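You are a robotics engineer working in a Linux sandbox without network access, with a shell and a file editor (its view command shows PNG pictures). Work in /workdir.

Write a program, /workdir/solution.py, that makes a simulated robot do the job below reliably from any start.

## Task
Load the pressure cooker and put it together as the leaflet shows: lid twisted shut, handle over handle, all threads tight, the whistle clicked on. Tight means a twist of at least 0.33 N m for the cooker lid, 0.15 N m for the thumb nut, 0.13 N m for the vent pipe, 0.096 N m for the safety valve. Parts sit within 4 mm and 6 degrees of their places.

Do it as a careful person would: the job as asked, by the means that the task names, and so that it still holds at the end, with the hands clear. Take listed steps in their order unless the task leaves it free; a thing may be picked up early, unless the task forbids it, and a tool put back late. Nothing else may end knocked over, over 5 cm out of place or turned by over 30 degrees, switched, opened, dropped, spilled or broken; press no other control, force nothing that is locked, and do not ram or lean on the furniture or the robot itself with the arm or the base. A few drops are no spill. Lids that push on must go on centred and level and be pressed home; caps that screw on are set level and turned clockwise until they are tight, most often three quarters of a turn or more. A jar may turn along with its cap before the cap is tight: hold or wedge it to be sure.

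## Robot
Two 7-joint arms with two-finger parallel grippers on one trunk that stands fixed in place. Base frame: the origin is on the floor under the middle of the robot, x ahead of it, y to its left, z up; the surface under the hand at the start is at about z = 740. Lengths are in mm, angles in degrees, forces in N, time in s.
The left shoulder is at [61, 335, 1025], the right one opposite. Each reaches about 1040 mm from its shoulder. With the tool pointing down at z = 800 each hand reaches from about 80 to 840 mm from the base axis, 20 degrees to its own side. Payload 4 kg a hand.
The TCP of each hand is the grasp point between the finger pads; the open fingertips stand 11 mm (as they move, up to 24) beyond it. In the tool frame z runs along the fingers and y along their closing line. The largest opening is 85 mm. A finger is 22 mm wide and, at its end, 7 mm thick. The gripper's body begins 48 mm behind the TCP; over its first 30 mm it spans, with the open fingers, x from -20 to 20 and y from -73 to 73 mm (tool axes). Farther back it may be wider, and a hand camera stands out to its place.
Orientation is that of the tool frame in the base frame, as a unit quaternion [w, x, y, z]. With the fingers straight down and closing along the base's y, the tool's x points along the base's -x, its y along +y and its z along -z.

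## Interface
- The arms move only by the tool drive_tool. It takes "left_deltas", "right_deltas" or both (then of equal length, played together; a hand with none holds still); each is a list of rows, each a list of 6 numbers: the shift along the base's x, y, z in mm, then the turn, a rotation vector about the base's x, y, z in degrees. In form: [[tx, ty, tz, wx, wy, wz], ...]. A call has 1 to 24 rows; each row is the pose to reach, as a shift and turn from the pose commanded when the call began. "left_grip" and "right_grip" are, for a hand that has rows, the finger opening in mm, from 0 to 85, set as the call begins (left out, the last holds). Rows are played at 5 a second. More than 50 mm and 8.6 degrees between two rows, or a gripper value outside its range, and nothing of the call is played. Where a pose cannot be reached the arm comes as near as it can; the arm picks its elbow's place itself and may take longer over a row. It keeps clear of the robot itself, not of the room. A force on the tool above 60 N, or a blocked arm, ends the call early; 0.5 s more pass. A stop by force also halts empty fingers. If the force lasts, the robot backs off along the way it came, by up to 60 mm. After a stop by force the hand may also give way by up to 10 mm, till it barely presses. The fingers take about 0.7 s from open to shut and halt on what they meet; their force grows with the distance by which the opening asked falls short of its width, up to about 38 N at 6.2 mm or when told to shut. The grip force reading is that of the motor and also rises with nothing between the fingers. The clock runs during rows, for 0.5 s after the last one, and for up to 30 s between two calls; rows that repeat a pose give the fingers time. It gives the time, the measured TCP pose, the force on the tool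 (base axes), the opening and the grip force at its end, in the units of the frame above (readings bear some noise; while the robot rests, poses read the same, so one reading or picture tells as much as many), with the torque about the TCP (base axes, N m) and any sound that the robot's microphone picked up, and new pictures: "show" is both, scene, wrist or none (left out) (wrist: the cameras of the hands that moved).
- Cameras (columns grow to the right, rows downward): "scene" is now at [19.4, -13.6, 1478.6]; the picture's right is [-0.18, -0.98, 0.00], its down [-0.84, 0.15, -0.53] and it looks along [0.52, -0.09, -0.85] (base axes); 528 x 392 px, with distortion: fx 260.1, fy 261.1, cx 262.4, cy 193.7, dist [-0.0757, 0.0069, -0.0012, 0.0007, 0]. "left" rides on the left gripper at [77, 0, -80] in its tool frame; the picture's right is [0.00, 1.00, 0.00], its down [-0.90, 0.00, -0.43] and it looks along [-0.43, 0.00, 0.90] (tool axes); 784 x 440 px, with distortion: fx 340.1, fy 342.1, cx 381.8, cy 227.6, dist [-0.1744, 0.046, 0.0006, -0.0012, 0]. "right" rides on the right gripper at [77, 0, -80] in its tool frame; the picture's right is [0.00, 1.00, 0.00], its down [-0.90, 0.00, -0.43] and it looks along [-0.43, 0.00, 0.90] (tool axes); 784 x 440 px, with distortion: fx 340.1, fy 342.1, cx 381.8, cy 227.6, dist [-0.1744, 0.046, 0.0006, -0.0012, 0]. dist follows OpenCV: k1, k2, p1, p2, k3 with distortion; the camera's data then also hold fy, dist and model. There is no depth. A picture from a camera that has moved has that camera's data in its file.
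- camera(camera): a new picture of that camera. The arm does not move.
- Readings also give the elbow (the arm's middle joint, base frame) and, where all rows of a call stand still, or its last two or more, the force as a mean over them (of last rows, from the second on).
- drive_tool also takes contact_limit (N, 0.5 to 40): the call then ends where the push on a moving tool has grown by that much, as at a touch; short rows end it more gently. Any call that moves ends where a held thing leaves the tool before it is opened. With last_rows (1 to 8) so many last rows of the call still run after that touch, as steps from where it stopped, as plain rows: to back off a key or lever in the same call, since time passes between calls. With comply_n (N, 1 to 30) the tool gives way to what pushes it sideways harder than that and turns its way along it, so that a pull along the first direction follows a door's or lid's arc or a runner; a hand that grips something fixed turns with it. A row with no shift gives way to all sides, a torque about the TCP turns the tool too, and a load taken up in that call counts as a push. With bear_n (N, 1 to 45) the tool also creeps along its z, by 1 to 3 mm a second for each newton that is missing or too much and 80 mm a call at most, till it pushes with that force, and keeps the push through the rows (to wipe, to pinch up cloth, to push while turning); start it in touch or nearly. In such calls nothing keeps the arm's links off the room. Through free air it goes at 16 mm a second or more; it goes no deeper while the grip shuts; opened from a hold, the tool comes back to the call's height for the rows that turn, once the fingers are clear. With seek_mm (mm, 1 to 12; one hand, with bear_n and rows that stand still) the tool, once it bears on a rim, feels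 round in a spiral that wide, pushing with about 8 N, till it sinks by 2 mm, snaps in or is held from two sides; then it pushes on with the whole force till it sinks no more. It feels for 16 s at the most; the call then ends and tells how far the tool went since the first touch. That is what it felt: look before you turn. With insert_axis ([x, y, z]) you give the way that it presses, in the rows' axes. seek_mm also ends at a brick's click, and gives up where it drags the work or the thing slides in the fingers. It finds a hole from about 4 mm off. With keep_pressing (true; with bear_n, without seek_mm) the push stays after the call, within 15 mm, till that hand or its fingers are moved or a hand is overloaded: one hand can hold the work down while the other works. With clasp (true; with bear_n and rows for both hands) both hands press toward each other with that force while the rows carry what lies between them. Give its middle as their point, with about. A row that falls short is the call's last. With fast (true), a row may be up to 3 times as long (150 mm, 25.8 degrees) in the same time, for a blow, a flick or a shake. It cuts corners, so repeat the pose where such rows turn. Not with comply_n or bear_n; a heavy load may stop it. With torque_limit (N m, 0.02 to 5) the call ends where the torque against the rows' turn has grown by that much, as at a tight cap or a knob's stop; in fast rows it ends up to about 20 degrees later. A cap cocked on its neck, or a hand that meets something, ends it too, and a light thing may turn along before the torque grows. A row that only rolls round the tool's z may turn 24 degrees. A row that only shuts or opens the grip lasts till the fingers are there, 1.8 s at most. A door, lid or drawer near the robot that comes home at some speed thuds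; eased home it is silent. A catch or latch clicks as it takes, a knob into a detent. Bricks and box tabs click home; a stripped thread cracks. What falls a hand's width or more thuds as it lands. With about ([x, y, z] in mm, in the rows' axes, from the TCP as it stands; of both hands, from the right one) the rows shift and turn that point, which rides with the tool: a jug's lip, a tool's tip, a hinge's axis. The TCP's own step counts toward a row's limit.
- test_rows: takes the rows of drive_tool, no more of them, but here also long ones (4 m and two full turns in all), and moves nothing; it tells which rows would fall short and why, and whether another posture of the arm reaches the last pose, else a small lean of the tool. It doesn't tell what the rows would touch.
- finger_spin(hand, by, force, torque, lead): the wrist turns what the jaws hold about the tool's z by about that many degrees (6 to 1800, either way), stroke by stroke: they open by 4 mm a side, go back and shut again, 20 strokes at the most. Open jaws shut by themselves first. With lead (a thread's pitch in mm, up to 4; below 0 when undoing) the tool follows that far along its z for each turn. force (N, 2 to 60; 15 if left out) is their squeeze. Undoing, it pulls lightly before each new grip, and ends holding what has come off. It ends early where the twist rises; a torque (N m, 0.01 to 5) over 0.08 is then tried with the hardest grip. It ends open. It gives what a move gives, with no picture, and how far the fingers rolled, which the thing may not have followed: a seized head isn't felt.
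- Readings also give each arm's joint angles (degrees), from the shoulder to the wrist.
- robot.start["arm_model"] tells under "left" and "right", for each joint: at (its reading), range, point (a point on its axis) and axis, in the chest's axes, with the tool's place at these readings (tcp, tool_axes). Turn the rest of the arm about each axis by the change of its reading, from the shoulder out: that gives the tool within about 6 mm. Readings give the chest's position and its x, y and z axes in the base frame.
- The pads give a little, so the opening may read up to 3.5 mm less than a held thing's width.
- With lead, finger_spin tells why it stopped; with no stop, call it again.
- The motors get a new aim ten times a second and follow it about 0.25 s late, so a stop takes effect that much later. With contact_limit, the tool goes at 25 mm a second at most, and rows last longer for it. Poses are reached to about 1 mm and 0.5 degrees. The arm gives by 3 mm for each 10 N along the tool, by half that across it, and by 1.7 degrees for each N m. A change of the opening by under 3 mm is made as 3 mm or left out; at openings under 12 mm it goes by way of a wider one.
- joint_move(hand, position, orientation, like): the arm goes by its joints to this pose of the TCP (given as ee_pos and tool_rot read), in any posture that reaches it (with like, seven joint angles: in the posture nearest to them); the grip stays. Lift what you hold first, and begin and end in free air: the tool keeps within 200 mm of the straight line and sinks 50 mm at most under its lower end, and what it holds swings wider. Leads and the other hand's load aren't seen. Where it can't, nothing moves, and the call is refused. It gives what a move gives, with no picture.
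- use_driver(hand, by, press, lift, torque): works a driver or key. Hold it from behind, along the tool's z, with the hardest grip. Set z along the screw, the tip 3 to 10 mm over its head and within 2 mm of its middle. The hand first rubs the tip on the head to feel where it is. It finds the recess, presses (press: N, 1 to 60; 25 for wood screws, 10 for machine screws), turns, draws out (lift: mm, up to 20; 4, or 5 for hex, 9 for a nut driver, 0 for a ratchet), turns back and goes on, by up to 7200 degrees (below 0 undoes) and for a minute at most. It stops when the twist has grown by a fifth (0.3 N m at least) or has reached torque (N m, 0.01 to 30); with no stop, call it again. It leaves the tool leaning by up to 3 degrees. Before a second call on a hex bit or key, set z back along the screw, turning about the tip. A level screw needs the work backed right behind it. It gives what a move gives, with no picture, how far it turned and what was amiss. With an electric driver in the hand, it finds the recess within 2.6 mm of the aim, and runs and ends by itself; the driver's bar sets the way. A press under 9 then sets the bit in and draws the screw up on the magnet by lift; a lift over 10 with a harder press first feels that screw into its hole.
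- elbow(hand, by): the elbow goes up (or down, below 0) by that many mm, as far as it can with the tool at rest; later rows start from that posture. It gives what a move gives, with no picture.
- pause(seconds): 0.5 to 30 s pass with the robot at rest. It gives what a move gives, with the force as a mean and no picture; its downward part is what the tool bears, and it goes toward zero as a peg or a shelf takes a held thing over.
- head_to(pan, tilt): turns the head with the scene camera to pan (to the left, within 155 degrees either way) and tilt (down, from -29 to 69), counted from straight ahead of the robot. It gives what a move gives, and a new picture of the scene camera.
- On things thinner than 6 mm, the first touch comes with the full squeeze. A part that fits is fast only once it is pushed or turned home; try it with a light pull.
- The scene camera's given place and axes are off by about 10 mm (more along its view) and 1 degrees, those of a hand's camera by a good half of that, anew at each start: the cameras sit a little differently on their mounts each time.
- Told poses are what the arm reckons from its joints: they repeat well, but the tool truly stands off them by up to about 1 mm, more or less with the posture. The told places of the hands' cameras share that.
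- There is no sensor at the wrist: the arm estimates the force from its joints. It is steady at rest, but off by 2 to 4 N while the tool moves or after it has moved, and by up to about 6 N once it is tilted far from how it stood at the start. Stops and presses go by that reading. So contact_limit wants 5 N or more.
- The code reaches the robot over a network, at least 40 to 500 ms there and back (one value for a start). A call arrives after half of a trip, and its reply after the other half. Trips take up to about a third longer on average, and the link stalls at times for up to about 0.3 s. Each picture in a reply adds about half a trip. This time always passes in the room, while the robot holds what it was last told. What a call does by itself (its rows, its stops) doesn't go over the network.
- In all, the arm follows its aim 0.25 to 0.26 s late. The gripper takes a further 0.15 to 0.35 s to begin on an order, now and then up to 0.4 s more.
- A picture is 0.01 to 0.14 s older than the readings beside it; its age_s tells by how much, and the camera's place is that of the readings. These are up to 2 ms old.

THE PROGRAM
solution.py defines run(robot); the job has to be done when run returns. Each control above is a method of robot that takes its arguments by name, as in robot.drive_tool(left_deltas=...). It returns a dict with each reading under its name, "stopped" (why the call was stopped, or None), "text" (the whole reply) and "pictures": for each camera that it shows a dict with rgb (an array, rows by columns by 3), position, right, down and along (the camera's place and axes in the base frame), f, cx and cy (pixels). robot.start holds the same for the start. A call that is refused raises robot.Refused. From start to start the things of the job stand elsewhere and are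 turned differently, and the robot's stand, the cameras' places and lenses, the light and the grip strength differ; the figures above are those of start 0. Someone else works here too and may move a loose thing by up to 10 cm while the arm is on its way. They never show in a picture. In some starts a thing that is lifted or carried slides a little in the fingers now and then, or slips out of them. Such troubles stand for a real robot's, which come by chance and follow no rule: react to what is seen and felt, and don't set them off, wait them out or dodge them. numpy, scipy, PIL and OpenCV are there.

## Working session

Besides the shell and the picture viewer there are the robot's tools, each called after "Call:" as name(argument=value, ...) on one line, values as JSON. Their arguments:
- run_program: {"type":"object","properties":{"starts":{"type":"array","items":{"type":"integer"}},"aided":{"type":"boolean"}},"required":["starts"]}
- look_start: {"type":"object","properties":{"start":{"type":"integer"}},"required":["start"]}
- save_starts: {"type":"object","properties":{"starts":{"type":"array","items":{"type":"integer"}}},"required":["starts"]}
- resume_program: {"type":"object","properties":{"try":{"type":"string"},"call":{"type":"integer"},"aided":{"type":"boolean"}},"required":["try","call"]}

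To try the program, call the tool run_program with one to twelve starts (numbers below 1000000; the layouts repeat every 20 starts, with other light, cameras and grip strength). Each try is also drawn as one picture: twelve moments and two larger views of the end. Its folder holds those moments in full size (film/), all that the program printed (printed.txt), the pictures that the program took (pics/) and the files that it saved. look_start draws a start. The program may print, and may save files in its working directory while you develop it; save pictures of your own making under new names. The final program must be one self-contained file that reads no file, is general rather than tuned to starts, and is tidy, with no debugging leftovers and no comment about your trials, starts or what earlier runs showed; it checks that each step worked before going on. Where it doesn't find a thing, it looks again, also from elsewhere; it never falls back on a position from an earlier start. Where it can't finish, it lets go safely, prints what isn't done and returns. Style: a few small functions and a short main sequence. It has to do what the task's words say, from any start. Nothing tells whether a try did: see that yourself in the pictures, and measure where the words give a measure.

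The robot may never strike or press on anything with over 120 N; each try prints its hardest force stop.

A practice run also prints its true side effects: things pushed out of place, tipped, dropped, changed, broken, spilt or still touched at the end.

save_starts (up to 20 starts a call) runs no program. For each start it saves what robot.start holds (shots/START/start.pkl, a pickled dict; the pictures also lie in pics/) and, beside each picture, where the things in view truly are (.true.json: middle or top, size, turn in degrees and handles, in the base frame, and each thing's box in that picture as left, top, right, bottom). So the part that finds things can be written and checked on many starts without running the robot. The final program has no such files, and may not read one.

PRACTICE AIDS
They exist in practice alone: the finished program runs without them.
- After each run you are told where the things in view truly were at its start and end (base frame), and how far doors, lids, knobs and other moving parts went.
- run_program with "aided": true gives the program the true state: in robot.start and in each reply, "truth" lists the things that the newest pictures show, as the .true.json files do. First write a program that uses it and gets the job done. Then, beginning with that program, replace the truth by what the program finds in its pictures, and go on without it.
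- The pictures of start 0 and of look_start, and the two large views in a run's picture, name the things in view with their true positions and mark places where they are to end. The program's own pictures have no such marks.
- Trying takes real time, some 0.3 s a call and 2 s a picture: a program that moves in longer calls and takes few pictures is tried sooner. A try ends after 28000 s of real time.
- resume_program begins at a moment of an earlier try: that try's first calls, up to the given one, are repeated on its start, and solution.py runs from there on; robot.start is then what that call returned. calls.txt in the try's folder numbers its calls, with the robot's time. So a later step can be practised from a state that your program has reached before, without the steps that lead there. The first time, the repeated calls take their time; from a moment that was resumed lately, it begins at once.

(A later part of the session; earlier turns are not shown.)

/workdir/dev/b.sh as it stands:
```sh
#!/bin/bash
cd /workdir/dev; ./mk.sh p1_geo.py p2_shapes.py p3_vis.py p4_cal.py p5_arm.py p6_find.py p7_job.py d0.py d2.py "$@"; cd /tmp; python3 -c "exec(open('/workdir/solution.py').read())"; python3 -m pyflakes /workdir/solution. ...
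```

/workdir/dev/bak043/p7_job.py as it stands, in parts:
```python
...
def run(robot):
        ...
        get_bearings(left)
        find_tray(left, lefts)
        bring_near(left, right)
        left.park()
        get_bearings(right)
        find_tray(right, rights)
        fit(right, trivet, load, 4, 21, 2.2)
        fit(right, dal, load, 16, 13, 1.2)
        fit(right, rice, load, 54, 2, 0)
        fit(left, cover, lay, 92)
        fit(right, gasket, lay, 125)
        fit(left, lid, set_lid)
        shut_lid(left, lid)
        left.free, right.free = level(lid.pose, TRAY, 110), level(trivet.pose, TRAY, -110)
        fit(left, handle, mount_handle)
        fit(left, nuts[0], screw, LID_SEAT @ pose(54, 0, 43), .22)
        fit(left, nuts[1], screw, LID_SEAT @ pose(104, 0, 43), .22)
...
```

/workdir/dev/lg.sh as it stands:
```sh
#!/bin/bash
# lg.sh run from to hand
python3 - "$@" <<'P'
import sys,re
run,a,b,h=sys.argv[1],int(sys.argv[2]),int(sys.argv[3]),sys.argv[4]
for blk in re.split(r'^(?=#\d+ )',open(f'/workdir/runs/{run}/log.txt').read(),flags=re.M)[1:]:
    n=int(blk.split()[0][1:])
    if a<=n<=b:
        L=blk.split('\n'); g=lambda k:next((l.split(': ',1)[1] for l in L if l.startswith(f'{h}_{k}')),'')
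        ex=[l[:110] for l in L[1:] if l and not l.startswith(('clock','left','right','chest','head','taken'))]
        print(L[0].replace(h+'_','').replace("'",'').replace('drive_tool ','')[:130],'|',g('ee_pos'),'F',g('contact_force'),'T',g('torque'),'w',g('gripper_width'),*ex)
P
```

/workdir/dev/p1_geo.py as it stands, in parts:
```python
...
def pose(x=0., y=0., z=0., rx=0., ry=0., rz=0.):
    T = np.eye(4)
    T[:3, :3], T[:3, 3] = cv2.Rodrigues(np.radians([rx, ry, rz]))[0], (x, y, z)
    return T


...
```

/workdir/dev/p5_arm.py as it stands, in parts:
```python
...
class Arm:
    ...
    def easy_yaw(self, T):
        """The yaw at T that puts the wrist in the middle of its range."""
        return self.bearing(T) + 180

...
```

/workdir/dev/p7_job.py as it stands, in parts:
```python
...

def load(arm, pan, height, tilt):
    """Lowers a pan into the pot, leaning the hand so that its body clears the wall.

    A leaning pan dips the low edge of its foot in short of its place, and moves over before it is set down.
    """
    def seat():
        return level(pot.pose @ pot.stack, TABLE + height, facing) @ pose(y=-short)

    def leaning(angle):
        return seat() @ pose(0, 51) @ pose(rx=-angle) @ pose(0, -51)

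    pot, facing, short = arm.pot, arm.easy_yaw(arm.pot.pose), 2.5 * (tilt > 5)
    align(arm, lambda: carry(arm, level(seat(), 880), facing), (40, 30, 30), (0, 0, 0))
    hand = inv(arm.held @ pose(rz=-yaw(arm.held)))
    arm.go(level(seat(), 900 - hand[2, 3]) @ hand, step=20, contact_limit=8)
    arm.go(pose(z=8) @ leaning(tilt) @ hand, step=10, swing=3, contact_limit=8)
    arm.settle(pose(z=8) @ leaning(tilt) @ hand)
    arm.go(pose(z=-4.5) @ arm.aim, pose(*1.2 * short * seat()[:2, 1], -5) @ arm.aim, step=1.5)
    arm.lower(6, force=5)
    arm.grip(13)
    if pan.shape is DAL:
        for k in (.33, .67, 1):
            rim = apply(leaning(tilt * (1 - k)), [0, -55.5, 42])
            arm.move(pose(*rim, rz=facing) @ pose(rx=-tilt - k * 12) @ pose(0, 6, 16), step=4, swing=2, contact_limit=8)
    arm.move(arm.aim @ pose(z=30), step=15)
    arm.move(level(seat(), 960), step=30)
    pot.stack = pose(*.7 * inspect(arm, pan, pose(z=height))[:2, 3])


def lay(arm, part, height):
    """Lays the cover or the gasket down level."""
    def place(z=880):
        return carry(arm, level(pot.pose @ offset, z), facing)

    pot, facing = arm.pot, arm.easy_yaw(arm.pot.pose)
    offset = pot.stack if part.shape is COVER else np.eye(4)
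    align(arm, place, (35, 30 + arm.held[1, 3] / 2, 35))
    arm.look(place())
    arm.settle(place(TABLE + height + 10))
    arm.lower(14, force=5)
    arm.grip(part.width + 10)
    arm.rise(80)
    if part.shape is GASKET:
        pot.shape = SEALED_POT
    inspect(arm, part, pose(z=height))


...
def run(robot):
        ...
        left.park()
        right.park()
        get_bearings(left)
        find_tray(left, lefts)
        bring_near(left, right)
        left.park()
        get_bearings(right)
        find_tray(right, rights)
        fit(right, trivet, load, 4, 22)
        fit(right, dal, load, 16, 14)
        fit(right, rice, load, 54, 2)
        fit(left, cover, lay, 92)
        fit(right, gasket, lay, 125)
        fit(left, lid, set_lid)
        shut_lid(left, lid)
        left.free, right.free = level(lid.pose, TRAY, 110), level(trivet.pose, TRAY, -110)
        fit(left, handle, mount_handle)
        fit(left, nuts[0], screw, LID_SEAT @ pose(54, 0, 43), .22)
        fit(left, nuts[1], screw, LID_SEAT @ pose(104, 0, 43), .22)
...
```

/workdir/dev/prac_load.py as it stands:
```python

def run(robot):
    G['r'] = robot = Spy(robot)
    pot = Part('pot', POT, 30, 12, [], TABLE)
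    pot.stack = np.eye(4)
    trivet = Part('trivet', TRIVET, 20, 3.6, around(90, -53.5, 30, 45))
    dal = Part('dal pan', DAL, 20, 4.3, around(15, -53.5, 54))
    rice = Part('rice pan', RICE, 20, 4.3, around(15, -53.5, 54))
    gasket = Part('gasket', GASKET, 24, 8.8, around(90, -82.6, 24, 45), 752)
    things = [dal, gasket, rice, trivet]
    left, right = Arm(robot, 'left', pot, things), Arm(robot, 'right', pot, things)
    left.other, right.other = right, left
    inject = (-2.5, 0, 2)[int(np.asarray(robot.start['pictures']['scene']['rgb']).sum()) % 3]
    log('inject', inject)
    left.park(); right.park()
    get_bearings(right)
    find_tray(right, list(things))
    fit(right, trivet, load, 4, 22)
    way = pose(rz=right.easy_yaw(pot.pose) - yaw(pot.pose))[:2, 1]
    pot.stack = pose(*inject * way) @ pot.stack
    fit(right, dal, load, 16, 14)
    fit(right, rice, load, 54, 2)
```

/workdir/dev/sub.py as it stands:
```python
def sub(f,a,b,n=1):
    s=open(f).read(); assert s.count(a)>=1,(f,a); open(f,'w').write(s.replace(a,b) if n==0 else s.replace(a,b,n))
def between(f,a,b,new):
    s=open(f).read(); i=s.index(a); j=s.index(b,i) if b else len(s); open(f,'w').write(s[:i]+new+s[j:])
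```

Call:
run_program(starts=[159,160,162,164,165,166,167,173,176,177,178,179], aided=true)

```text
start 159: the program ran to its end; ended at 154 s after 101 calls; force stops 0; side effects: none; picture: runs/044_start159/film.png
truly, at the start (base frame, mm): pressure cooker middle [485.0, -16.0, 805.0], turned -76.0 degrees; ring trivet middle [350.0, -264.0, 752.0], turned -82.0 degrees; dal pan middle [513.0, -268.0, 765.0], turned -82.0 degrees; rice pan middle [379.0, -420.0, 765.0], turned -82.0 degrees; pan cover middle [332.0, 239.0, 757.0], turned -90.0 degrees; gasket middle [513.0, -268.0, 755.0], turned -82.0 degrees; lid handle middle [545.0, 188.0, 758.0], turned 102.0 degrees; fibre washer middle [300.0, 442.0, 753.0], turned -90.0 degrees; fibre washer middle [300.0, 390.0, 753.0], turned -90.0 degrees; cooker lid middle [485.0, 353.0, 770.0], turned 180.0 degrees; thumb nut middle [353.0, 439.0, 750.0], turned -90.0 degrees; thumb nut middle [353.0, 387.0, 750.0], turned -90.0 degrees; vent pipe middle [586.0, -417.0, 760.0], turned -82.0 degrees; safety valve middle [316.0, 326.0, 752.0], turned -90.0 degrees; whistle weight middle [512.0, -428.0, 761.0], turned -82.0 degrees; cooker pans tray middle [457.0, -330.0, 746.0], turned -82.0 degrees
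truly, at the end (base frame, mm): pressure cooker middle [484.0, -16.0, 805.0], turned -76.0 degrees; ring trivet middle [432.0, -30.0, 752.0], turned -5.0 degrees; dal pan middle [433.0, -31.0, 777.0], turned -58.0 degrees; rice pan middle [433.0, -32.0, 815.0], turned -43.0 degrees; pan cover middle [332.0, 239.0, 757.0], turned -90.0 degrees; gasket middle [513.0, -268.0, 755.0], turned -82.0 degrees; lid handle middle [545.0, 188.0, 758.0], turned 102.0 degrees; fibre washer middle [300.0, 442.0, 753.0], turned -90.0 degrees; fibre washer middle [300.0, 390.0, 753.0], turned -90.0 degrees; cooker lid middle [485.0, 353.0, 770.0], turned 180.0 degrees; thumb nut middle [353.0, 439.0, 750.0], turned -90.0 degrees; thumb nut middle [353.0, 387.0, 750.0], turned -90.0 degrees; vent pipe middle [586.0, -417.0, 760.0], turned -82.0 degrees; safety valve middle [316.0, 326.0, 752.0], turned -90.0 degrees; whistle weight middle [512.0, -428.0, 761.0], turned -82.0 degrees; cooker lid tray middle [425.0, 321.0, 746.0], turned -90.0 degrees

start 160: the program ran to its end; ended at 183 s after 101 calls; force stops 0; side effects: none; picture: runs/044_start160/film.png
truly, at the start (base frame, mm): pressure cooker middle [465.0, -88.0, 805.0], turned -88.0 degrees; ring trivet middle [353.0, -303.0, 752.0], turned -91.0 degrees; dal pan middle [512.0, -334.0, 765.0], turned -91.0 degrees; rice pan middle [355.0, -461.0, 765.0], turned -91.0 degrees; pan cover middle [354.0, 150.0, 757.0], turned -86.0 degrees; gasket middle [512.0, -334.0, 755.0], turned -91.0 degrees; lid handle middle [618.0, 110.0, 757.0], turned 104.0 degrees; fibre washer middle [309.0, 351.0, 753.0], turned -86.0 degrees; fibre washer middle [312.0, 299.0, 753.0], turned -86.0 degrees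; cooker lid middle [499.0, 274.0, 770.0], turned -176.0 degrees; thumb nut middle [362.0, 351.0, 750.0], turned -86.0 degrees; thumb nut middle [365.0, 299.0, 750.0], turned -86.0 degrees; vent pipe middle [559.0, -494.0, 760.0], turned -91.0 degrees; safety valve middle [331.0, 246.0, 752.0], turned -86.0 degrees; whistle weight middle [484.0, -492.0, 761.0], turned -91.0 degrees; cooker pans tray middle [447.0, -386.0, 746.0], turned -91.0 degrees
truly, at the end (base frame, mm): pressure cooker middle [465.0, -88.0, 805.0], turned -88.0 degrees; ring trivet middle [412.0, -91.0, 752.0], turned -9.0 degrees; dal pan middle [413.0, -91.0, 777.0], turned -57.0 degrees; rice pan middle [412.0, -92.0, 815.0], turned -39.0 degrees; pan cover middle [354.0, 150.0, 757.0], turned -86.0 degrees; gasket middle [512.0, -334.0, 755.0], turned -91.0 degrees; lid handle middle [618.0, 110.0, 757.0], turned 104.0 degrees; fibre washer middle [309.0, 351.0, 753.0], turned -86.0 degrees; fibre washer middle [312.0, 299.0, 753.0], turned -86.0 degrees; cooker lid middle [499.0, 274.0, 770.0], turned -176.0 degrees; thumb nut middle [362.0, 351.0, 750.0], turned -86.0 degrees; thumb nut middle [365.0, 299.0, 750.0], turned -86.0 degrees; vent pipe middle [559.0, -494.0, 760.0], turned -91.0 degrees; safety valve middle [331.0, 246.0, 752.0], turned -86.0 degrees; whistle weight middle [484.0, -492.0, 761.0], turned -91.0 degrees; cooker lid tray middle [441.0, 238.0, 746.0], turned -86.0 degrees

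start 162: the program ran to its end; ended at 197 s after 101 calls; force stops 0; side effects: none; picture: runs/044_start162/film.png
truly, at the start (base frame, mm): pressure cooker middle [484.0, 18.0, 805.0], turned -75.0 degrees; ring trivet middle [348.0, -214.0, 752.0], turned -94.0 degrees; dal pan middle [506.0, -252.0, 765.0], turned -94.0 degrees; rice pan middle [343.0, -372.0, 765.0], turned -94.0 degrees; pan cover middle [367.0, 251.0, 757.0], turned -85.0 degrees; gasket middle [506.0, -252.0, 755.0], turned -94.0 degrees; lid handle middle [603.0, 207.0, 758.0], turned 88.0 degrees; fibre washer middle [317.0, 450.0, 753.0], turned -85.0 degrees; fibre washer middle [321.0, 398.0, 753.0], turned -85.0 degrees; cooker lid middle [509.0, 378.0, 770.0], turned -175.0 degrees; thumb nut middle [370.0, 452.0, 750.0], turned -85.0 degrees; thumb nut middle [374.0, 400.0, 750.0], turned -85.0 degrees; vent pipe middle [546.0, -413.0, 760.0], turned -94.0 degrees; safety valve middle [312.0, 356.0, 752.0], turned 21.0 degrees; whistle weight middle [471.0, -408.0, 761.0], turned -94.0 degrees; cooker pans tray middle [438.0, -300.0, 746.0], turned -94.0 degrees
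truly, at the end (base frame, mm): pressure cooker middle [484.0, 18.0, 805.0], turned -75.0 degrees; ring trivet middle [433.0, 5.0, 752.0], turned -2.0 degrees; dal pan middle [431.0, 8.0, 780.0], turned -70.0 degrees; rice pan middle [433.0, 4.0, 818.0], turned -47.0 degrees; pan cover middle [367.0, 251.0, 757.0], turned -85.0 degrees; gasket middle [506.0, -252.0, 755.0], turned -94.0 degrees; lid handle middle [603.0, 207.0, 758.0], turned 88.0 degrees; fibre washer middle [317.0, 450.0, 753.0], turned -85.0 degrees; fibre washer middle [321.0, 398.0, 753.0], turned -85.0 degrees; cooker lid middle [509.0, 378.0, 770.0], turned -175.0 degrees; thumb nut middle [370.0, 452.0, 750.0], turned -85.0 degrees; thumb nut middle [374.0, 400.0, 750.0], turned -85.0 degrees; vent pipe middle [546.0, -413.0, 760.0], turned -94.0 degrees; safety valve middle [312.0, 356.0, 752.0], turned 21.0 degrees; whistle weight middle [471.0, -408.0, 761.0], turned -94.0 degrees; cooker lid tray middle [452.0, 341.0, 746.0], turned -85.0 degrees

start 164: the program ran to its end; ended at 148 s after 101 calls; force stops 0; side effects: none; picture: runs/044_start164/film.png
truly, at the start (base frame, mm): pressure cooker middle [499.0, 81.0, 805.0], turned -102.0 degrees; ring trivet middle [386.0, -177.0, 752.0], turned -91.0 degrees; dal pan middle [546.0, -207.0, 765.0], turned -91.0 degrees; rice pan middle [390.0, -335.0, 765.0], turned -91.0 degrees; pan cover middle [393.0, 291.0, 757.0], turned -90.0 degrees; gasket middle [546.0, -207.0, 755.0], turned -91.0 degrees; lid handle middle [546.0, 253.0, 758.0], turned -90.0 degrees; fibre washer middle [361.0, 494.0, 753.0], turned -90.0 degrees; fibre washer middle [361.0, 442.0, 753.0], turned -90.0 degrees; cooker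 lid middle [546.0, 405.0, 770.0], turned -180.0 degrees; thumb nut middle [414.0, 491.0, 750.0], turned -90.0 degrees; thumb nut middle [414.0, 439.0, 750.0], turned -90.0 degrees; vent pipe middle [595.0, -365.0, 760.0], turned -91.0 degrees; safety valve middle [341.0, 380.0, 752.0], turned 144.0 degrees; whistle weight middle [520.0, -364.0, 761.0], turned -91.0 degrees; cooker pans tray middle [481.0, -259.0, 746.0], turned -91.0 degrees
truly, at the end (base frame, mm): pressure cooker middle [499.0, 82.0, 805.0], turned -102.0 degrees; ring trivet middle [447.0, 93.0, 752.0], turned 3.0 degrees; dal pan middle [446.0, 95.0, 780.0], turned -59.0 degrees; rice pan middle [446.0, 94.0, 818.0], turned -59.0 degrees; pan cover middle [393.0, 291.0, 757.0], turned -90.0 degrees; gasket middle [546.0, -207.0, 755.0], turned -91.0 degrees; lid handle middle [546.0, 253.0, 758.0], turned -90.0 degrees; fibre washer middle [361.0, 494.0, 753.0], turned -90.0 degrees; fibre washer middle [361.0, 442.0, 753.0], turned -90.0 degrees; cooker lid middle [546.0, 405.0, 770.0], turned -180.0 degrees; thumb nut middle [414.0, 491.0, 750.0], turned -90.0 degrees; thumb nut middle [414.0, 439.0, 750.0], turned -90.0 degrees; vent pipe middle [595.0, -365.0, 760.0], turned -91.0 degrees; safety valve middle [341.0, 380.0, 752.0], turned 144.0 degrees; whistle weight middle [520.0, -364.0, 761.0], turned -91.0 degrees; cooker lid tray middle [486.0, 373.0, 746.0], turned -90.0 degrees

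start 165: the program ran to its end; ended at 178 s after 101 calls; force stops 0; side effects: none; picture: runs/044_start165/film.png
truly, at the start (base frame, mm): pressure cooker middle [484.0, 4.0, 805.0], turned -90.0 degrees; ring trivet middle [337.0, -226.0, 752.0], turned -91.0 degrees; dal pan middle [497.0, -255.0, 765.0], turned -91.0 degrees; rice pan middle [341.0, -384.0, 765.0], turned -91.0 degrees; pan cover middle [350.0, 221.0, 757.0], turned -93.0 degrees; gasket middle [497.0, -255.0, 755.0], turned -91.0 degrees; lid handle middle [501.0, 175.0, 758.0], turned -93.0 degrees; fibre washer middle [328.0, 425.0, 753.0], turned -93.0 degrees; fibre washer middle [325.0, 373.0, 753.0], turned -93.0 degrees; cooker lid middle [508.0, 327.0, 770.0], turned 177.0 degrees; thumb nut middle [380.0, 419.0, 750.0], turned -93.0 degrees; thumb nut middle [378.0, 367.0, 750.0], turned -93.0 degrees; vent pipe middle [546.0, -414.0, 760.0], turned -91.0 degrees; safety valve middle [302.0, 328.0, 752.0], turned 176.0 degrees; whistle weight middle [471.0, -413.0, 761.0], turned -91.0 degrees; cooker pans tray middle [432.0, -307.0, 746.0], turned -91.0 degrees
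truly, at the end (base frame, mm): pressure cooker middle [484.0, 4.0, 805.0], turned -90.0 degrees; ring trivet middle [432.0, 4.0, 752.0], turned -93.0 degrees; dal pan middle [433.0, 3.0, 777.0], turned -60.0 degrees; rice pan middle [433.0, 2.0, 815.0], turned -48.0 degrees; pan cover middle [350.0, 221.0, 757.0], turned -93.0 degrees; gasket middle [497.0, -255.0, 755.0], turned -91.0 degrees; lid handle middle [501.0, 175.0, 758.0], turned -93.0 degrees; fibre washer middle [328.0, 425.0, 753.0], turned -93.0 degrees; fibre washer middle [325.0, 373.0, 753.0], turned -93.0 degrees; cooker lid middle [508.0, 327.0, 770.0], turned 177.0 degrees; thumb nut middle [380.0, 419.0, 750.0], turned -93.0 degrees; thumb nut middle [378.0, 367.0, 750.0], turned -93.0 degrees; vent pipe middle [546.0, -414.0, 760.0], turned -91.0 degrees; safety valve middle [302.0, 328.0, 752.0], turned 176.0 degrees; whistle weight middle [471.0, -413.0, 761.0], turned -91.0 degrees; cooker lid tray middle [447.0, 298.0, 746.0], turned -93.0 degrees

start 166: the program ran to its end; ended at 168 s after 102 calls; force stops 0; side effects: none; picture: runs/044_start166/film.png
truly, at the start (base frame, mm): pressure cooker middle [506.0, 74.0, 805.0], turned -97.0 degrees; ring trivet middle [402.0, -131.0, 752.0], turned -91.0 degrees; dal pan middle [561.0, -161.0, 765.0], turned -91.0 degrees; rice pan middle [405.0, -289.0, 765.0], turned -91.0 degrees; pan cover middle [396.0, 353.0, 757.0], turned -96.0 degrees; gasket middle [561.0, -161.0, 755.0], turned -91.0 degrees; lid handle middle [545.0, 300.0, 758.0], turned -96.0 degrees; fibre washer middle [384.0, 558.0, 753.0], turned -96.0 degrees; fibre washer middle [379.0, 506.0, 753.0], turned -96.0 degrees; cooker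 lid middle [560.0, 452.0, 770.0], turned 174.0 degrees; thumb nut middle [437.0, 550.0, 750.0], turned -96.0 degrees; thumb nut middle [432.0, 498.0, 750.0], turned -96.0 degrees; vent pipe middle [609.0, -320.0, 760.0], turned -91.0 degrees; safety valve middle [425.0, 436.0, 752.0], turned 25.0 degrees; whistle weight middle [534.0, -318.0, 761.0], turned -91.0 degrees; cooker pans tray middle [496.0, -212.0, 746.0], turned -91.0 degrees
truly, at the end (base frame, mm): pressure cooker middle [506.0, 74.0, 805.0], turned -97.0 degrees; ring trivet middle [453.0, 79.0, 752.0], turned 2.0 degrees; dal pan middle [452.0, 80.0, 777.0], turned -75.0 degrees; rice pan middle [453.0, 80.0, 815.0], turned -59.0 degrees; pan cover middle [396.0, 353.0, 757.0], turned -96.0 degrees; gasket middle [561.0, -161.0, 755.0], turned -91.0 degrees; lid handle middle [545.0, 300.0, 758.0], turned -96.0 degrees; fibre washer middle [384.0, 558.0, 753.0], turned -96.0 degrees; fibre washer middle [379.0, 506.0, 753.0], turned -96.0 degrees; cooker lid middle [560.0, 452.0, 770.0], turned 174.0 degrees; thumb nut middle [437.0, 550.0, 750.0], turned -96.0 degrees; thumb nut middle [432.0, 498.0, 750.0], turned -96.0 degrees; vent pipe middle [609.0, -320.0, 760.0], turned -91.0 degrees; safety valve middle [425.0, 436.0, 752.0], turned 25.0 degrees; whistle weight middle [534.0, -318.0, 761.0], turned -91.0 degrees; cooker lid tray middle [497.0, 426.0, 746.0], turned -96.0 degrees

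start 167: the program ran to its end; ended at 188 s after 101 calls; force stops 0; side effects: none; picture: runs/044_start167/film.png
truly, at the start (base frame, mm): pressure cooker middle [563.0, -78.0, 805.0], turned -94.0 degrees; ring trivet middle [435.0, -312.0, 752.0], turned -87.0 degrees; dal pan middle [596.0, -332.0, 765.0], turned -87.0 degrees; rice pan middle [448.0, -470.0, 765.0], turned -87.0 degrees; pan cover middle [439.0, 130.0, 757.0], turned -95.0 degrees; gasket middle [596.0, -332.0, 755.0], turned -87.0 degrees; lid handle middle [705.0, 59.0, 756.0], turned 83.0 degrees; fibre washer middle [426.0, 335.0, 753.0], turned -95.0 degrees; fibre washer middle [421.0, 283.0, 753.0], turned -95.0 degrees; cooker lid middle [602.0, 230.0, 770.0], turned 175.0 degrees; thumb nut middle [478.0, 327.0, 750.0], turned -95.0 degrees; thumb nut middle [473.0, 275.0, 750.0], turned -95.0 degrees; vent pipe middle [654.0, -488.0, 760.0], turned -87.0 degrees; safety valve middle [469.0, 229.0, 752.0], turned -118.0 degrees; whistle weight middle [579.0, -491.0, 761.0], turned -87.0 degrees; cooker pans tray middle [534.0, -388.0, 746.0], turned -87.0 degrees
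truly, at the end (base frame, mm): pressure cooker middle [563.0, -78.0, 805.0], turned -94.0 degrees; ring trivet middle [510.0, -75.0, 752.0], turned -14.0 degrees; dal pan middle [510.0, -76.0, 777.0], turned -57.0 degrees; rice pan middle [511.0, -76.0, 815.0], turned -42.0 degrees; pan cover middle [439.0, 130.0, 757.0], turned -95.0 degrees; gasket middle [596.0, -332.0, 755.0], turned -87.0 degrees; lid handle middle [705.0, 59.0, 756.0], turned 83.0 degrees; fibre washer middle [426.0, 335.0, 753.0], turned -95.0 degrees; fibre washer middle [421.0, 283.0, 753.0], turned -95.0 degrees; cooker lid middle [602.0, 230.0, 770.0], turned 175.0 degrees; thumb nut middle [478.0, 327.0, 750.0], turned -95.0 degrees; thumb nut middle [473.0, 275.0, 750.0], turned -95.0 degrees; vent pipe middle [654.0, -488.0, 760.0], turned -87.0 degrees; safety valve middle [469.0, 229.0, 752.0], turned -118.0 degrees; whistle weight middle [579.0, -491.0, 761.0], turned -87.0 degrees; cooker lid tray middle [539.0, 203.0, 746.0], turned -95.0 degrees

start 173: the program ran to its end; ended at 152 s after 100 calls; force stops 0; side effects: none; picture: runs/044_start173/film.png
truly, at the start (base frame, mm): pressure cooker middle [523.0, 11.0, 805.0], turned -100.0 degrees; ring trivet middle [437.0, -203.0, 752.0], turned -86.0 degrees; dal pan middle [598.0, -220.0, 765.0], turned -86.0 degrees; rice pan middle [453.0, -361.0, 765.0], turned -86.0 degrees; pan cover middle [440.0, 298.0, 757.0], turned -88.0 degrees; gasket middle [598.0, -220.0, 755.0], turned -86.0 degrees; lid handle middle [594.0, 265.0, 758.0], turned -88.0 degrees; fibre washer middle [402.0, 500.0, 753.0], turned -88.0 degrees; fibre washer middle [404.0, 448.0, 753.0], turned -88.0 degrees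; cooker lid middle [590.0, 417.0, 770.0], turned -178.0 degrees; thumb nut middle [455.0, 499.0, 750.0], turned -88.0 degrees; thumb nut middle [457.0, 447.0, 750.0], turned -88.0 degrees; vent pipe middle [660.0, -374.0, 760.0], turned -86.0 degrees; safety valve middle [431.0, 387.0, 752.0], turned -71.0 degrees; whistle weight middle [585.0, -379.0, 761.0], turned -86.0 degrees; cooker pans tray middle [538.0, -277.0, 746.0], turned -86.0 degrees
truly, at the end (base frame, mm): pressure cooker middle [523.0, 11.0, 805.0], turned -100.0 degrees; ring trivet middle [470.0, 20.0, 752.0], turned -3.0 degrees; dal pan middle [468.0, 20.0, 777.0], turned -59.0 degrees; rice pan middle [469.0, 20.0, 815.0], turned -46.0 degrees; pan cover middle [440.0, 298.0, 757.0], turned -88.0 degrees; gasket middle [598.0, -220.0, 755.0], turned -86.0 degrees; lid handle middle [594.0, 265.0, 758.0], turned -88.0 degrees; fibre washer middle [402.0, 500.0, 753.0], turned -88.0 degrees; fibre washer middle [404.0, 448.0, 753.0], turned -88.0 degrees; cooker lid middle [590.0, 417.0, 770.0], turned -178.0 degrees; thumb nut middle [455.0, 499.0, 750.0], turned -88.0 degrees; thumb nut middle [457.0, 447.0, 750.0], turned -88.0 degrees; vent pipe middle [660.0, -374.0, 760.0], turned -86.0 degrees; safety valve middle [431.0, 387.0, 752.0], turned -71.0 degrees; whistle weight middle [585.0, -379.0, 761.0], turned -86.0 degrees; cooker lid tray middle [530.0, 383.0, 746.0], turned -88.0 degrees

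start 176: the program ran to its end; ended at 216 s after 120 calls; force stops 0; side effects: none; picture: runs/044_start176/film.png
truly, at the start (base frame, mm): pressure cooker middle [556.0, 4.0, 805.0], turned -104.0 degrees; ring trivet middle [452.0, -214.0, 752.0], turned -90.0 degrees; dal pan middle [612.0, -241.0, 765.0], turned -90.0 degrees; rice pan middle [458.0, -372.0, 765.0], turned -90.0 degrees; pan cover middle [467.0, 245.0, 757.0], turned -84.0 degrees; gasket middle [612.0, -241.0, 755.0], turned -90.0 degrees; lid handle middle [703.0, 222.0, 758.0], turned 105.0 degrees; fibre washer middle [413.0, 443.0, 753.0], turned -84.0 degrees; fibre washer middle [419.0, 391.0, 753.0], turned -84.0 degrees; cooker lid middle [607.0, 375.0, 770.0], turned -174.0 degrees; thumb nut middle [466.0, 446.0, 750.0], turned -84.0 degrees; thumb nut middle [472.0, 394.0, 750.0], turned -84.0 degrees; vent pipe middle [663.0, -399.0, 760.0], turned -90.0 degrees; safety valve middle [440.0, 339.0, 752.0], turned -84.0 degrees; whistle weight middle [588.0, -399.0, 761.0], turned -90.0 degrees; cooker lid tray middle [551.0, 337.0, 746.0], turned -84.0 degrees
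truly, at the end (base frame, mm): pressure cooker middle [556.0, 4.0, 805.0], turned -104.0 degrees; ring trivet middle [504.0, 16.0, 752.0], turned -6.0 degrees; dal pan middle [505.0, 15.0, 777.0], turned -67.0 degrees; rice pan middle [505.0, 15.0, 815.0], turned -84.0 degrees; pan cover middle [467.0, 245.0, 757.0], turned -84.0 degrees; gasket middle [612.0, -241.0, 755.0], turned -90.0 degrees; lid handle middle [703.0, 222.0, 758.0], turned 105.0 degrees; fibre washer middle [413.0, 443.0, 753.0], turned -84.0 degrees; fibre washer middle [419.0, 391.0, 753.0], turned -84.0 degrees; cooker lid middle [607.0, 375.0, 770.0], turned -174.0 degrees; thumb nut middle [466.0, 446.0, 750.0], turned -84.0 degrees; thumb nut middle [472.0, 394.0, 750.0], turned -84.0 degrees; vent pipe middle [663.0, -399.0, 760.0], turned -90.0 degrees; safety valve middle [440.0, 339.0, 752.0], turned -84.0 degrees; whistle weight middle [588.0, -399.0, 761.0], turned -90.0 degrees; cooker lid tray middle [551.0, 337.0, 746.0], turned -84.0 degrees
the rice pan was not gripped

start 177: the program ran to its end; ended at 147 s after 101 calls; force stops 0; side effects: none; picture: runs/044_start177/film.png
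truly, at the start (base frame, mm): pressure cooker middle [510.0, -5.0, 805.0], turned -97.0 degrees; ring trivet middle [386.0, -216.0, 752.0], turned -91.0 degrees; dal pan middle [546.0, -245.0, 765.0], turned -91.0 degrees; rice pan middle [390.0, -374.0, 765.0], turned -91.0 degrees; pan cover middle [398.0, 222.0, 757.0], turned -88.0 degrees; gasket middle [546.0, -245.0, 755.0], turned -91.0 degrees; lid handle middle [553.0, 190.0, 758.0], turned -88.0 degrees; fibre washer middle [358.0, 423.0, 753.0], turned -88.0 degrees; fibre washer middle [360.0, 371.0, 753.0], turned -88.0 degrees; cooker lid middle [546.0, 342.0, 770.0], turned -178.0 degrees; thumb nut middle [411.0, 422.0, 750.0], turned -88.0 degrees; thumb nut middle [413.0, 370.0, 750.0], turned -88.0 degrees; vent pipe middle [595.0, -404.0, 760.0], turned -91.0 degrees; safety valve middle [406.0, 329.0, 752.0], turned 41.0 degrees; whistle weight middle [520.0, -403.0, 761.0], turned -91.0 degrees; cooker pans tray middle [481.0, -297.0, 746.0], turned -91.0 degrees
truly, at the end (base frame, mm): pressure cooker middle [510.0, -5.0, 805.0], turned -97.0 degrees; ring trivet middle [457.0, 1.0, 752.0], turned -4.0 degrees; dal pan middle [456.0, 1.0, 777.0], turned -65.0 degrees; rice pan middle [457.0, 1.0, 815.0], turned -51.0 degrees; pan cover middle [398.0, 222.0, 757.0], turned -88.0 degrees; gasket middle [546.0, -245.0, 755.0], turned -91.0 degrees; lid handle middle [553.0, 190.0, 758.0], turned -88.0 degrees; fibre washer middle [358.0, 423.0, 753.0], turned -88.0 degrees; fibre washer middle [360.0, 371.0, 753.0], turned -88.0 degrees; cooker lid middle [546.0, 342.0, 770.0], turned -178.0 degrees; thumb nut middle [411.0, 422.0, 750.0], turned -88.0 degrees; thumb nut middle [413.0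, 370.0, 750.0], turned -88.0 degrees; vent pipe middle [595.0, -404.0, 760.0], turned -91.0 degrees; safety valve middle [406.0, 329.0, 752.0], turned 41.0 degrees; whistle weight middle [520.0, -403.0, 761.0], turned -91.0 degrees; cooker lid tray middle [488.0, 307.0, 746.0], turned -88.0 degrees

start 178: the program ran to its end; ended at 156 s after 102 calls; force stops 0; side effects: none; picture: runs/044_start178/film.png
truly, at the start (base frame, mm): pressure cooker middle [524.0, -8.0, 805.0], turned -77.0 degrees; ring trivet middle [431.0, -227.0, 752.0], turned -91.0 degrees; dal pan middle [591.0, -257.0, 765.0], turned -91.0 degrees; rice pan middle [435.0, -385.0, 765.0], turned -91.0 degrees; pan cover middle [471.0, 238.0, 757.0], turned -82.0 degrees; gasket middle [591.0, -257.0, 755.0], turned -91.0 degrees; lid handle middle [653.0, 176.0, 746.0], turned -83.0 degrees; fibre washer middle [411.0, 434.0, 753.0], turned -82.0 degrees; fibre washer middle [418.0, 383.0, 753.0], turned -82.0 degrees; cooker lid middle [607.0, 372.0, 770.0], turned -172.0 degrees; thumb nut middle [464.0, 439.0, 750.0], turned -82.0 degrees; thumb nut middle [471.0, 387.0, 750.0], turned -82.0 degrees; vent pipe middle [639.0, -416.0, 760.0], turned -91.0 degrees; safety valve middle [377.0, 310.0, 748.0], turned 70.0 degrees; whistle weight middle [564.0, -415.0, 761.0], turned -91.0 degrees; cooker pans tray middle [526.0, -309.0, 746.0], turned -91.0 degrees
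truly, at the end (base frame, mm): pressure cooker middle [524.0, -8.0, 805.0], turned -77.0 degrees; ring trivet middle [471.0, -21.0, 752.0], turned 83.0 degrees; dal pan middle [472.0, -22.0, 777.0], turned -64.0 degrees; rice pan middle [473.0, -21.0, 815.0], turned -53.0 degrees; pan cover middle [471.0, 238.0, 757.0], turned -82.0 degrees; gasket middle [591.0, -257.0, 755.0], turned -91.0 degrees; lid handle middle [653.0, 176.0, 746.0], turned -83.0 degrees; fibre washer middle [411.0, 434.0, 753.0], turned -82.0 degrees; fibre washer middle [418.0, 383.0, 753.0], turned -82.0 degrees; cooker lid middle [607.0, 372.0, 770.0], turned -172.0 degrees; thumb nut middle [464.0, 439.0, 750.0], turned -82.0 degrees; thumb nut middle [471.0, 387.0, 750.0], turned -82.0 degrees; vent pipe middle [639.0, -416.0, 760.0], turned -91.0 degrees; safety valve middle [377.0, 310.0, 748.0], turned 70.0 degrees; whistle weight middle [564.0, -415.0, 761.0], turned -91.0 degrees; cooker lid tray middle [552.0, 332.0, 746.0], turned -82.0 degrees

start 179: the program ran to its end; ended at 176 s after 101 calls; force stops 0; side effects: none; picture: runs/044_start179/film.png
truly, at the start (base frame, mm): pressure cooker middle [485.0, -16.0, 805.0], turned -76.0 degrees; ring trivet middle [350.0, -264.0, 752.0], turned -82.0 degrees; dal pan middle [513.0, -268.0, 765.0], turned -82.0 degrees; rice pan middle [379.0, -420.0, 765.0], turned -82.0 degrees; pan cover middle [332.0, 239.0, 757.0], turned -90.0 degrees; gasket middle [513.0, -268.0, 755.0], turned -82.0 degrees; lid handle middle [545.0, 188.0, 758.0], turned 102.0 degrees; fibre washer middle [300.0, 442.0, 753.0], turned -90.0 degrees; fibre washer middle [300.0, 390.0, 753.0], turned -90.0 degrees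; cooker lid middle [485.0, 353.0, 770.0], turned 180.0 degrees; thumb nut middle [353.0, 439.0, 750.0], turned -90.0 degrees; thumb nut middle [353.0, 387.0, 750.0], turned -90.0 degrees; vent pipe middle [586.0, -417.0, 760.0], turned -82.0 degrees; safety valve middle [316.0, 326.0, 752.0], turned -90.0 degrees; whistle weight middle [512.0, -428.0, 761.0], turned -82.0 degrees; cooker pans tray middle [457.0, -330.0, 746.0], turned -82.0 degrees
truly, at the end (base frame, mm): pressure cooker middle [484.0, -16.0, 805.0], turned -76.0 degrees; ring trivet middle [433.0, -30.0, 752.0], turned -5.0 degrees; dal pan middle [434.0, -31.0, 777.0], turned -57.0 degrees; rice pan middle [435.0, -31.0, 815.0], turned -42.0 degrees; pan cover middle [332.0, 239.0, 757.0], turned -90.0 degrees; gasket middle [513.0, -268.0, 755.0], turned -82.0 degrees; lid handle middle [545.0, 188.0, 758.0], turned 102.0 degrees; fibre washer middle [300.0, 442.0, 753.0], turned -90.0 degrees; fibre washer middle [300.0, 390.0, 753.0], turned -90.0 degrees; cooker lid middle [485.0, 353.0, 770.0], turned 180.0 degrees; thumb nut middle [353.0, 439.0, 750.0], turned -90.0 degrees; thumb nut middle [353.0, 387.0, 750.0], turned -90.0 degrees; vent pipe middle [586.0, -417.0, 760.0], turned -82.0 degrees; safety valve middle [316.0, 326.0, 752.0], turned -90.0 degrees; whistle weight middle [512.0, -428.0, 761.0], turned -82.0 degrees; cooker lid tray middle [425.0, 321.0, 746.0], turned -90.0 degrees
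```

```bash
cd /workdir/dev; python3 t2.py 044 | head -12 > /tmp/a; for d in ../runs/044_start*; do echo "$(grep inject $d/dev.txt) $(sed -n '/== dal/,/== rice/p' $d/dev.txt | grep -E 'lower' | cut -c13-80)"; done > /tmp/b; paste /tmp/a /tmp/b; ./lg.sh 044_start162 62 76 right | cut -c1-230
```

```text
044 159 [1.  1.1 0.  0. ] [1.1 2.8 0.  0. ] [1.2 2.9 0.  0. ] [nan nan nan nan]	inject 2 True [434.7 -31.9 768.8] y24.9 t13.9 [-0.2 -0.1  0.1]
044 160 [0.  0.8 0.  0. ] [-0.8 -0.1  0.   0. ] [0.8 2.  0.  0. ] [nan nan nan nan]	inject -2.5 False [410.9 -90.8 766.3] y35.6 t13.5 [ 0.5 -0.1  1.8]
044 162 [-0.8  0.2  0.   0. ] [-1.7 -2.6  3.   5. ] [-0.4  0.6  3.   5. ] [nan nan nan nan]	inject -2.5 False [432.2 6.3 767.0] y28.1 t14.0 [-3.1  1.9  1.8]
044 164 [-0.1  1.   0.   0. ] [-0.9 -1.8  3.   3.8] [-0.2 -1.1  3.   3. ] [nan nan nan nan]	inject -2.5 False [445.5 93.9 767.1] y32.7 t13.6 [-1.3 -0.2  0.3]
044 165 [-0.2  1.4  0.   0. ] [-1.2  2.4  0.   0. ] [-0.5  3.2  0.   0. ] [nan nan nan nan]	inject 0 False [432.0 2.8 767.0] y26.9 t13.6 [-1.8  1.7  2.7]
044 166 [1.  1.1 0.  0. ] [ 1.  -0.3  0.   0. ] [0.3 0.4 0.  0. ] [nan nan nan nan]	inject -2.5 False [454.0 79.5 767.6] y16.7 t13.5 [0.9 0.7 1.1]
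044 167 [-0.3  1.   0.   0. ] [0.6 1.7 0.  0. ] [-0.3  2.2  0.   0. ] [nan nan nan nan]	inject 2 False [513.0 -80.4 766.9] y29.2 t13.8 [-0.7  0.7  3.8]
044 173 [0.1 0.3 0.  0. ] [ 1.3 -0.8  0.   0. ] [ 1.2 -0.6  0.   0. ] [nan nan nan nan]	inject -2.5 False [469.2 20.7 767.0] y25.5 t13.8 [-2.   0.2  1.3]
044 176 [0.7 0.7 0.  0. ] [0.5 2.1 0.  0. ] [0.5 2.1 0.  0. ] [nan nan nan nan]	inject 2 False [506.4 14.0 766.9] y23.2 t13.9 [-0.7  0.9  3.5]
044 177 [0.6 0.2 0.  0. ] [ 1.  -0.2  0.   0. ] [0.3 0.5 0.  0. ] [nan nan nan nan]	inject 0 False [458.4 -0.1 767.2] y25.8 t13.5 [ 0.8 -1.9  1.5]
044 178 [ 1.  -0.1  0.   0. ] [1.1 1.6 0.  0. ] [-0.3  1.5  0.   0. ] [nan nan nan nan]	inject 0 False [471.6 -21.7 766.9] y22.6 t13.6 [-0.4  0.8  0.8]
044 179 [0.7 0.8 0.  0. ] [0.5 2.3 0.  0. ] [-0.9  3.4  0.   0. ] [nan nan nan nan]	inject 2 False [435.0 -31.0 767.9] y25.1 t13.8 [-1.1  2.5  2.1]
#62 {contact_limit: 8, deltas: ([11.2, -12.3, -56.3, 10.3, 9.4, -0.0], 6)} | [404.0, 34.3, 843.4] F [0.2, 0.6, -1.8] T [0.12, 0.13, 0.11] w 4.3
#63 {deltas: ([0.0, 0.0, 0.0, 0.0, 0.0, -0.0], 2)} | [404.4, 34.2, 844.5] F [0.3, 0.6, -2.0] T [0.16, 0.05, 0.0] w 4.3
#64 {deltas: ([-0.2, 0.4, -0.8, -0.0, -0.0, 0.0], 1)} | [404.4, 34.5, 843.5] F [0.5, 0.1, -2.2] T [0.24, -0.09, 0.13] w 4.3
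#65 {deltas: ([-0.2, 0.1, 0.2, -0.0, -0.0, -0.0], 1)} | [404.4, 34.5, 843.4] F [0.5, 0.2, -2.0] T [0.22, 0.02, 0.1] w 4.3
#66 {deltas: ([2.0, -2.2, -5.0, -0.0, -0.0, 0.0], 6)} | [405.6, 32.6, 838.2] F [-1.5, -0.2, -1.6] T [0.41, -0.19, -0.01] w 4.3
#67 {contact_limit: 5, deltas: ([0.0, 0.0, -6.0, -0.0, -0.0, -0.0], 3)} | [405.2, 33.1, 834.4] F [-3.1, 1.9, 1.8] T [0.15, -0.05, 0.1] w 4.3
#68 {deltas: ([0.0, 0.0, 0.0, -0.0, -0.0, -0.0], 1), grip: 13.0} | [405.3, 33.1, 834.2] F [-0.9, 0.5, 0.6] T [0.04, -0.13, 0.04] w 12.8
#69 {contact_limit: 8, deltas: ([-0.9, 2.6, -4.1, 2.2, 3.3, 0.3], 2)} | [405.1, 34.6, 828.3] F [0.2, 1.2, 2.1] T [0.01, -0.12, 0.03] w 12.8
#70 {contact_limit: 8, deltas: ([-2.4, 2.7, -9.1, 3.0, 2.7, 0.0], 3)} | [402.9, 38.6, 819.1] F [-1.1, 0.6, 1.8] T [0.12, -0.26, -0.13] w 12.8
#71 {contact_limit: 8, deltas: ([-1.9, 2.1, -9.3, 2.9, 2.7, 0.0], 3)} | [401.2, 40.2, 810.4] F [-1.3, -1.1, 2.1] T [0.17, -0.16, -0.12] w 12.8
#72 {deltas: ([8.9, -9.7, 27.0, -0.0, -0.0, -0.0], 3)} | [409.8, 29.8, 836.6] F [-1.4, -0.2, 0.6] T [0.1, -0.15, -0.07] w 12.8
#73 {deltas: ([20.2, -22.1, 123.3, -19.2, -17.5, 0.0], 5)} | [429.6, 8.1, 960.6] F [0.2, 0.6, 1.8] T [0.26, 0.03, 0.05] w 12.8
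#74 {deltas: ([27.6, -0.1, 68.4, 0.0, 0.0, 62.0], 10), grip: 85.0} | [457.6, 8.3, 1028.5] F [1.0, -0.3, -0.3] T [0.24, 0.0, 0.08] w 85.3
#75 camera {camera: right} |  F  T  w 
#76 {deltas: ([-129.4, -453.2, -93.2, -0.0, -0.0, -112.2], 18), grip: 85.0} | [327.6, -445.6, 934.9] F [0.5, -0.3, 1.1] T [0.26, -0.03, 0.15] w 85.3/workdir/dev/t2.py:25: RuntimeWarning: Mean of empty slice
  R=np.array(R); print(np.nanmean(R,0)); print(np.nanstd(R,0)); print('max xy',np.nanmax(norm(R[...,:2],axis=2),0)); print('rel',np.nanmean(np.diff(R,axis=1),0),np.nanmax(norm(np.diff(R,axis=1)[...,:2],axis=2),0))
numpy/lib/_nanfunctions_impl.py:2015: RuntimeWarning: Degrees of freedom <= 0 for slice.
  var = nanvar(a, axis=axis, dtype=dtype, out=out, ddof=ddof,
/workdir/dev/t2.py:25: RuntimeWarning: All-NaN slice encountered
  R=np.array(R); print(np.nanmean(R,0)); print(np.nanstd(R,0)); print('max xy',np.nanmax(norm(R[...,:2],axis=2),0)); print('rel',np.nanmean(np.diff(R,axis=1),0),np.nanmax(norm(np.diff(R,axis=1)[...,:2],axis=2),0))
```

```bash
cd /workdir/dev && cat > z5.py <<'E'
from sub import *
sub('p7_job.py','def load(arm, pan, height, tilt):','def load(arm, pan, height, tilt, slide):')
sub('p7_job.py','and moves over before it is set down','and slides over before it is set down')
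sub('p7_job.py','pose(y=-short)','pose(y=-min(slide, 2.5))')
sub('p7_job.py','pot, facing, short = arm.pot, arm.easy_yaw(arm.pot.pose), 2.5 * (tilt > 5)','pot, facing = arm.pot, arm.easy_yaw(arm.pot.pose)')
sub('p7_job.py','pose(*1.2 * short * seat()[:2, 1], -5)','pose(*slide * seat()[:2, 1], -5)')
sub('p7_job.py','pose(*.7 * inspect','pose(*.6 * inspect')
for f in 'p7_job.py','prac_load.py':
    sub(f,'load, 4, 22)','load, 4, 22, 3)')
    sub(f,'load, 16, 14)','load, 16, 14, 4.2)')
    sub(f,'load, 54, 2)','load, 54, 2, 0)')
sub('prac_load.py','(-2.5, 0, 2)','(-2.2, -2.2, 2)')
E
PYTHONPATH=. python3 z5.py; ./b.sh prac_load.py
```

```text
(no output)
```

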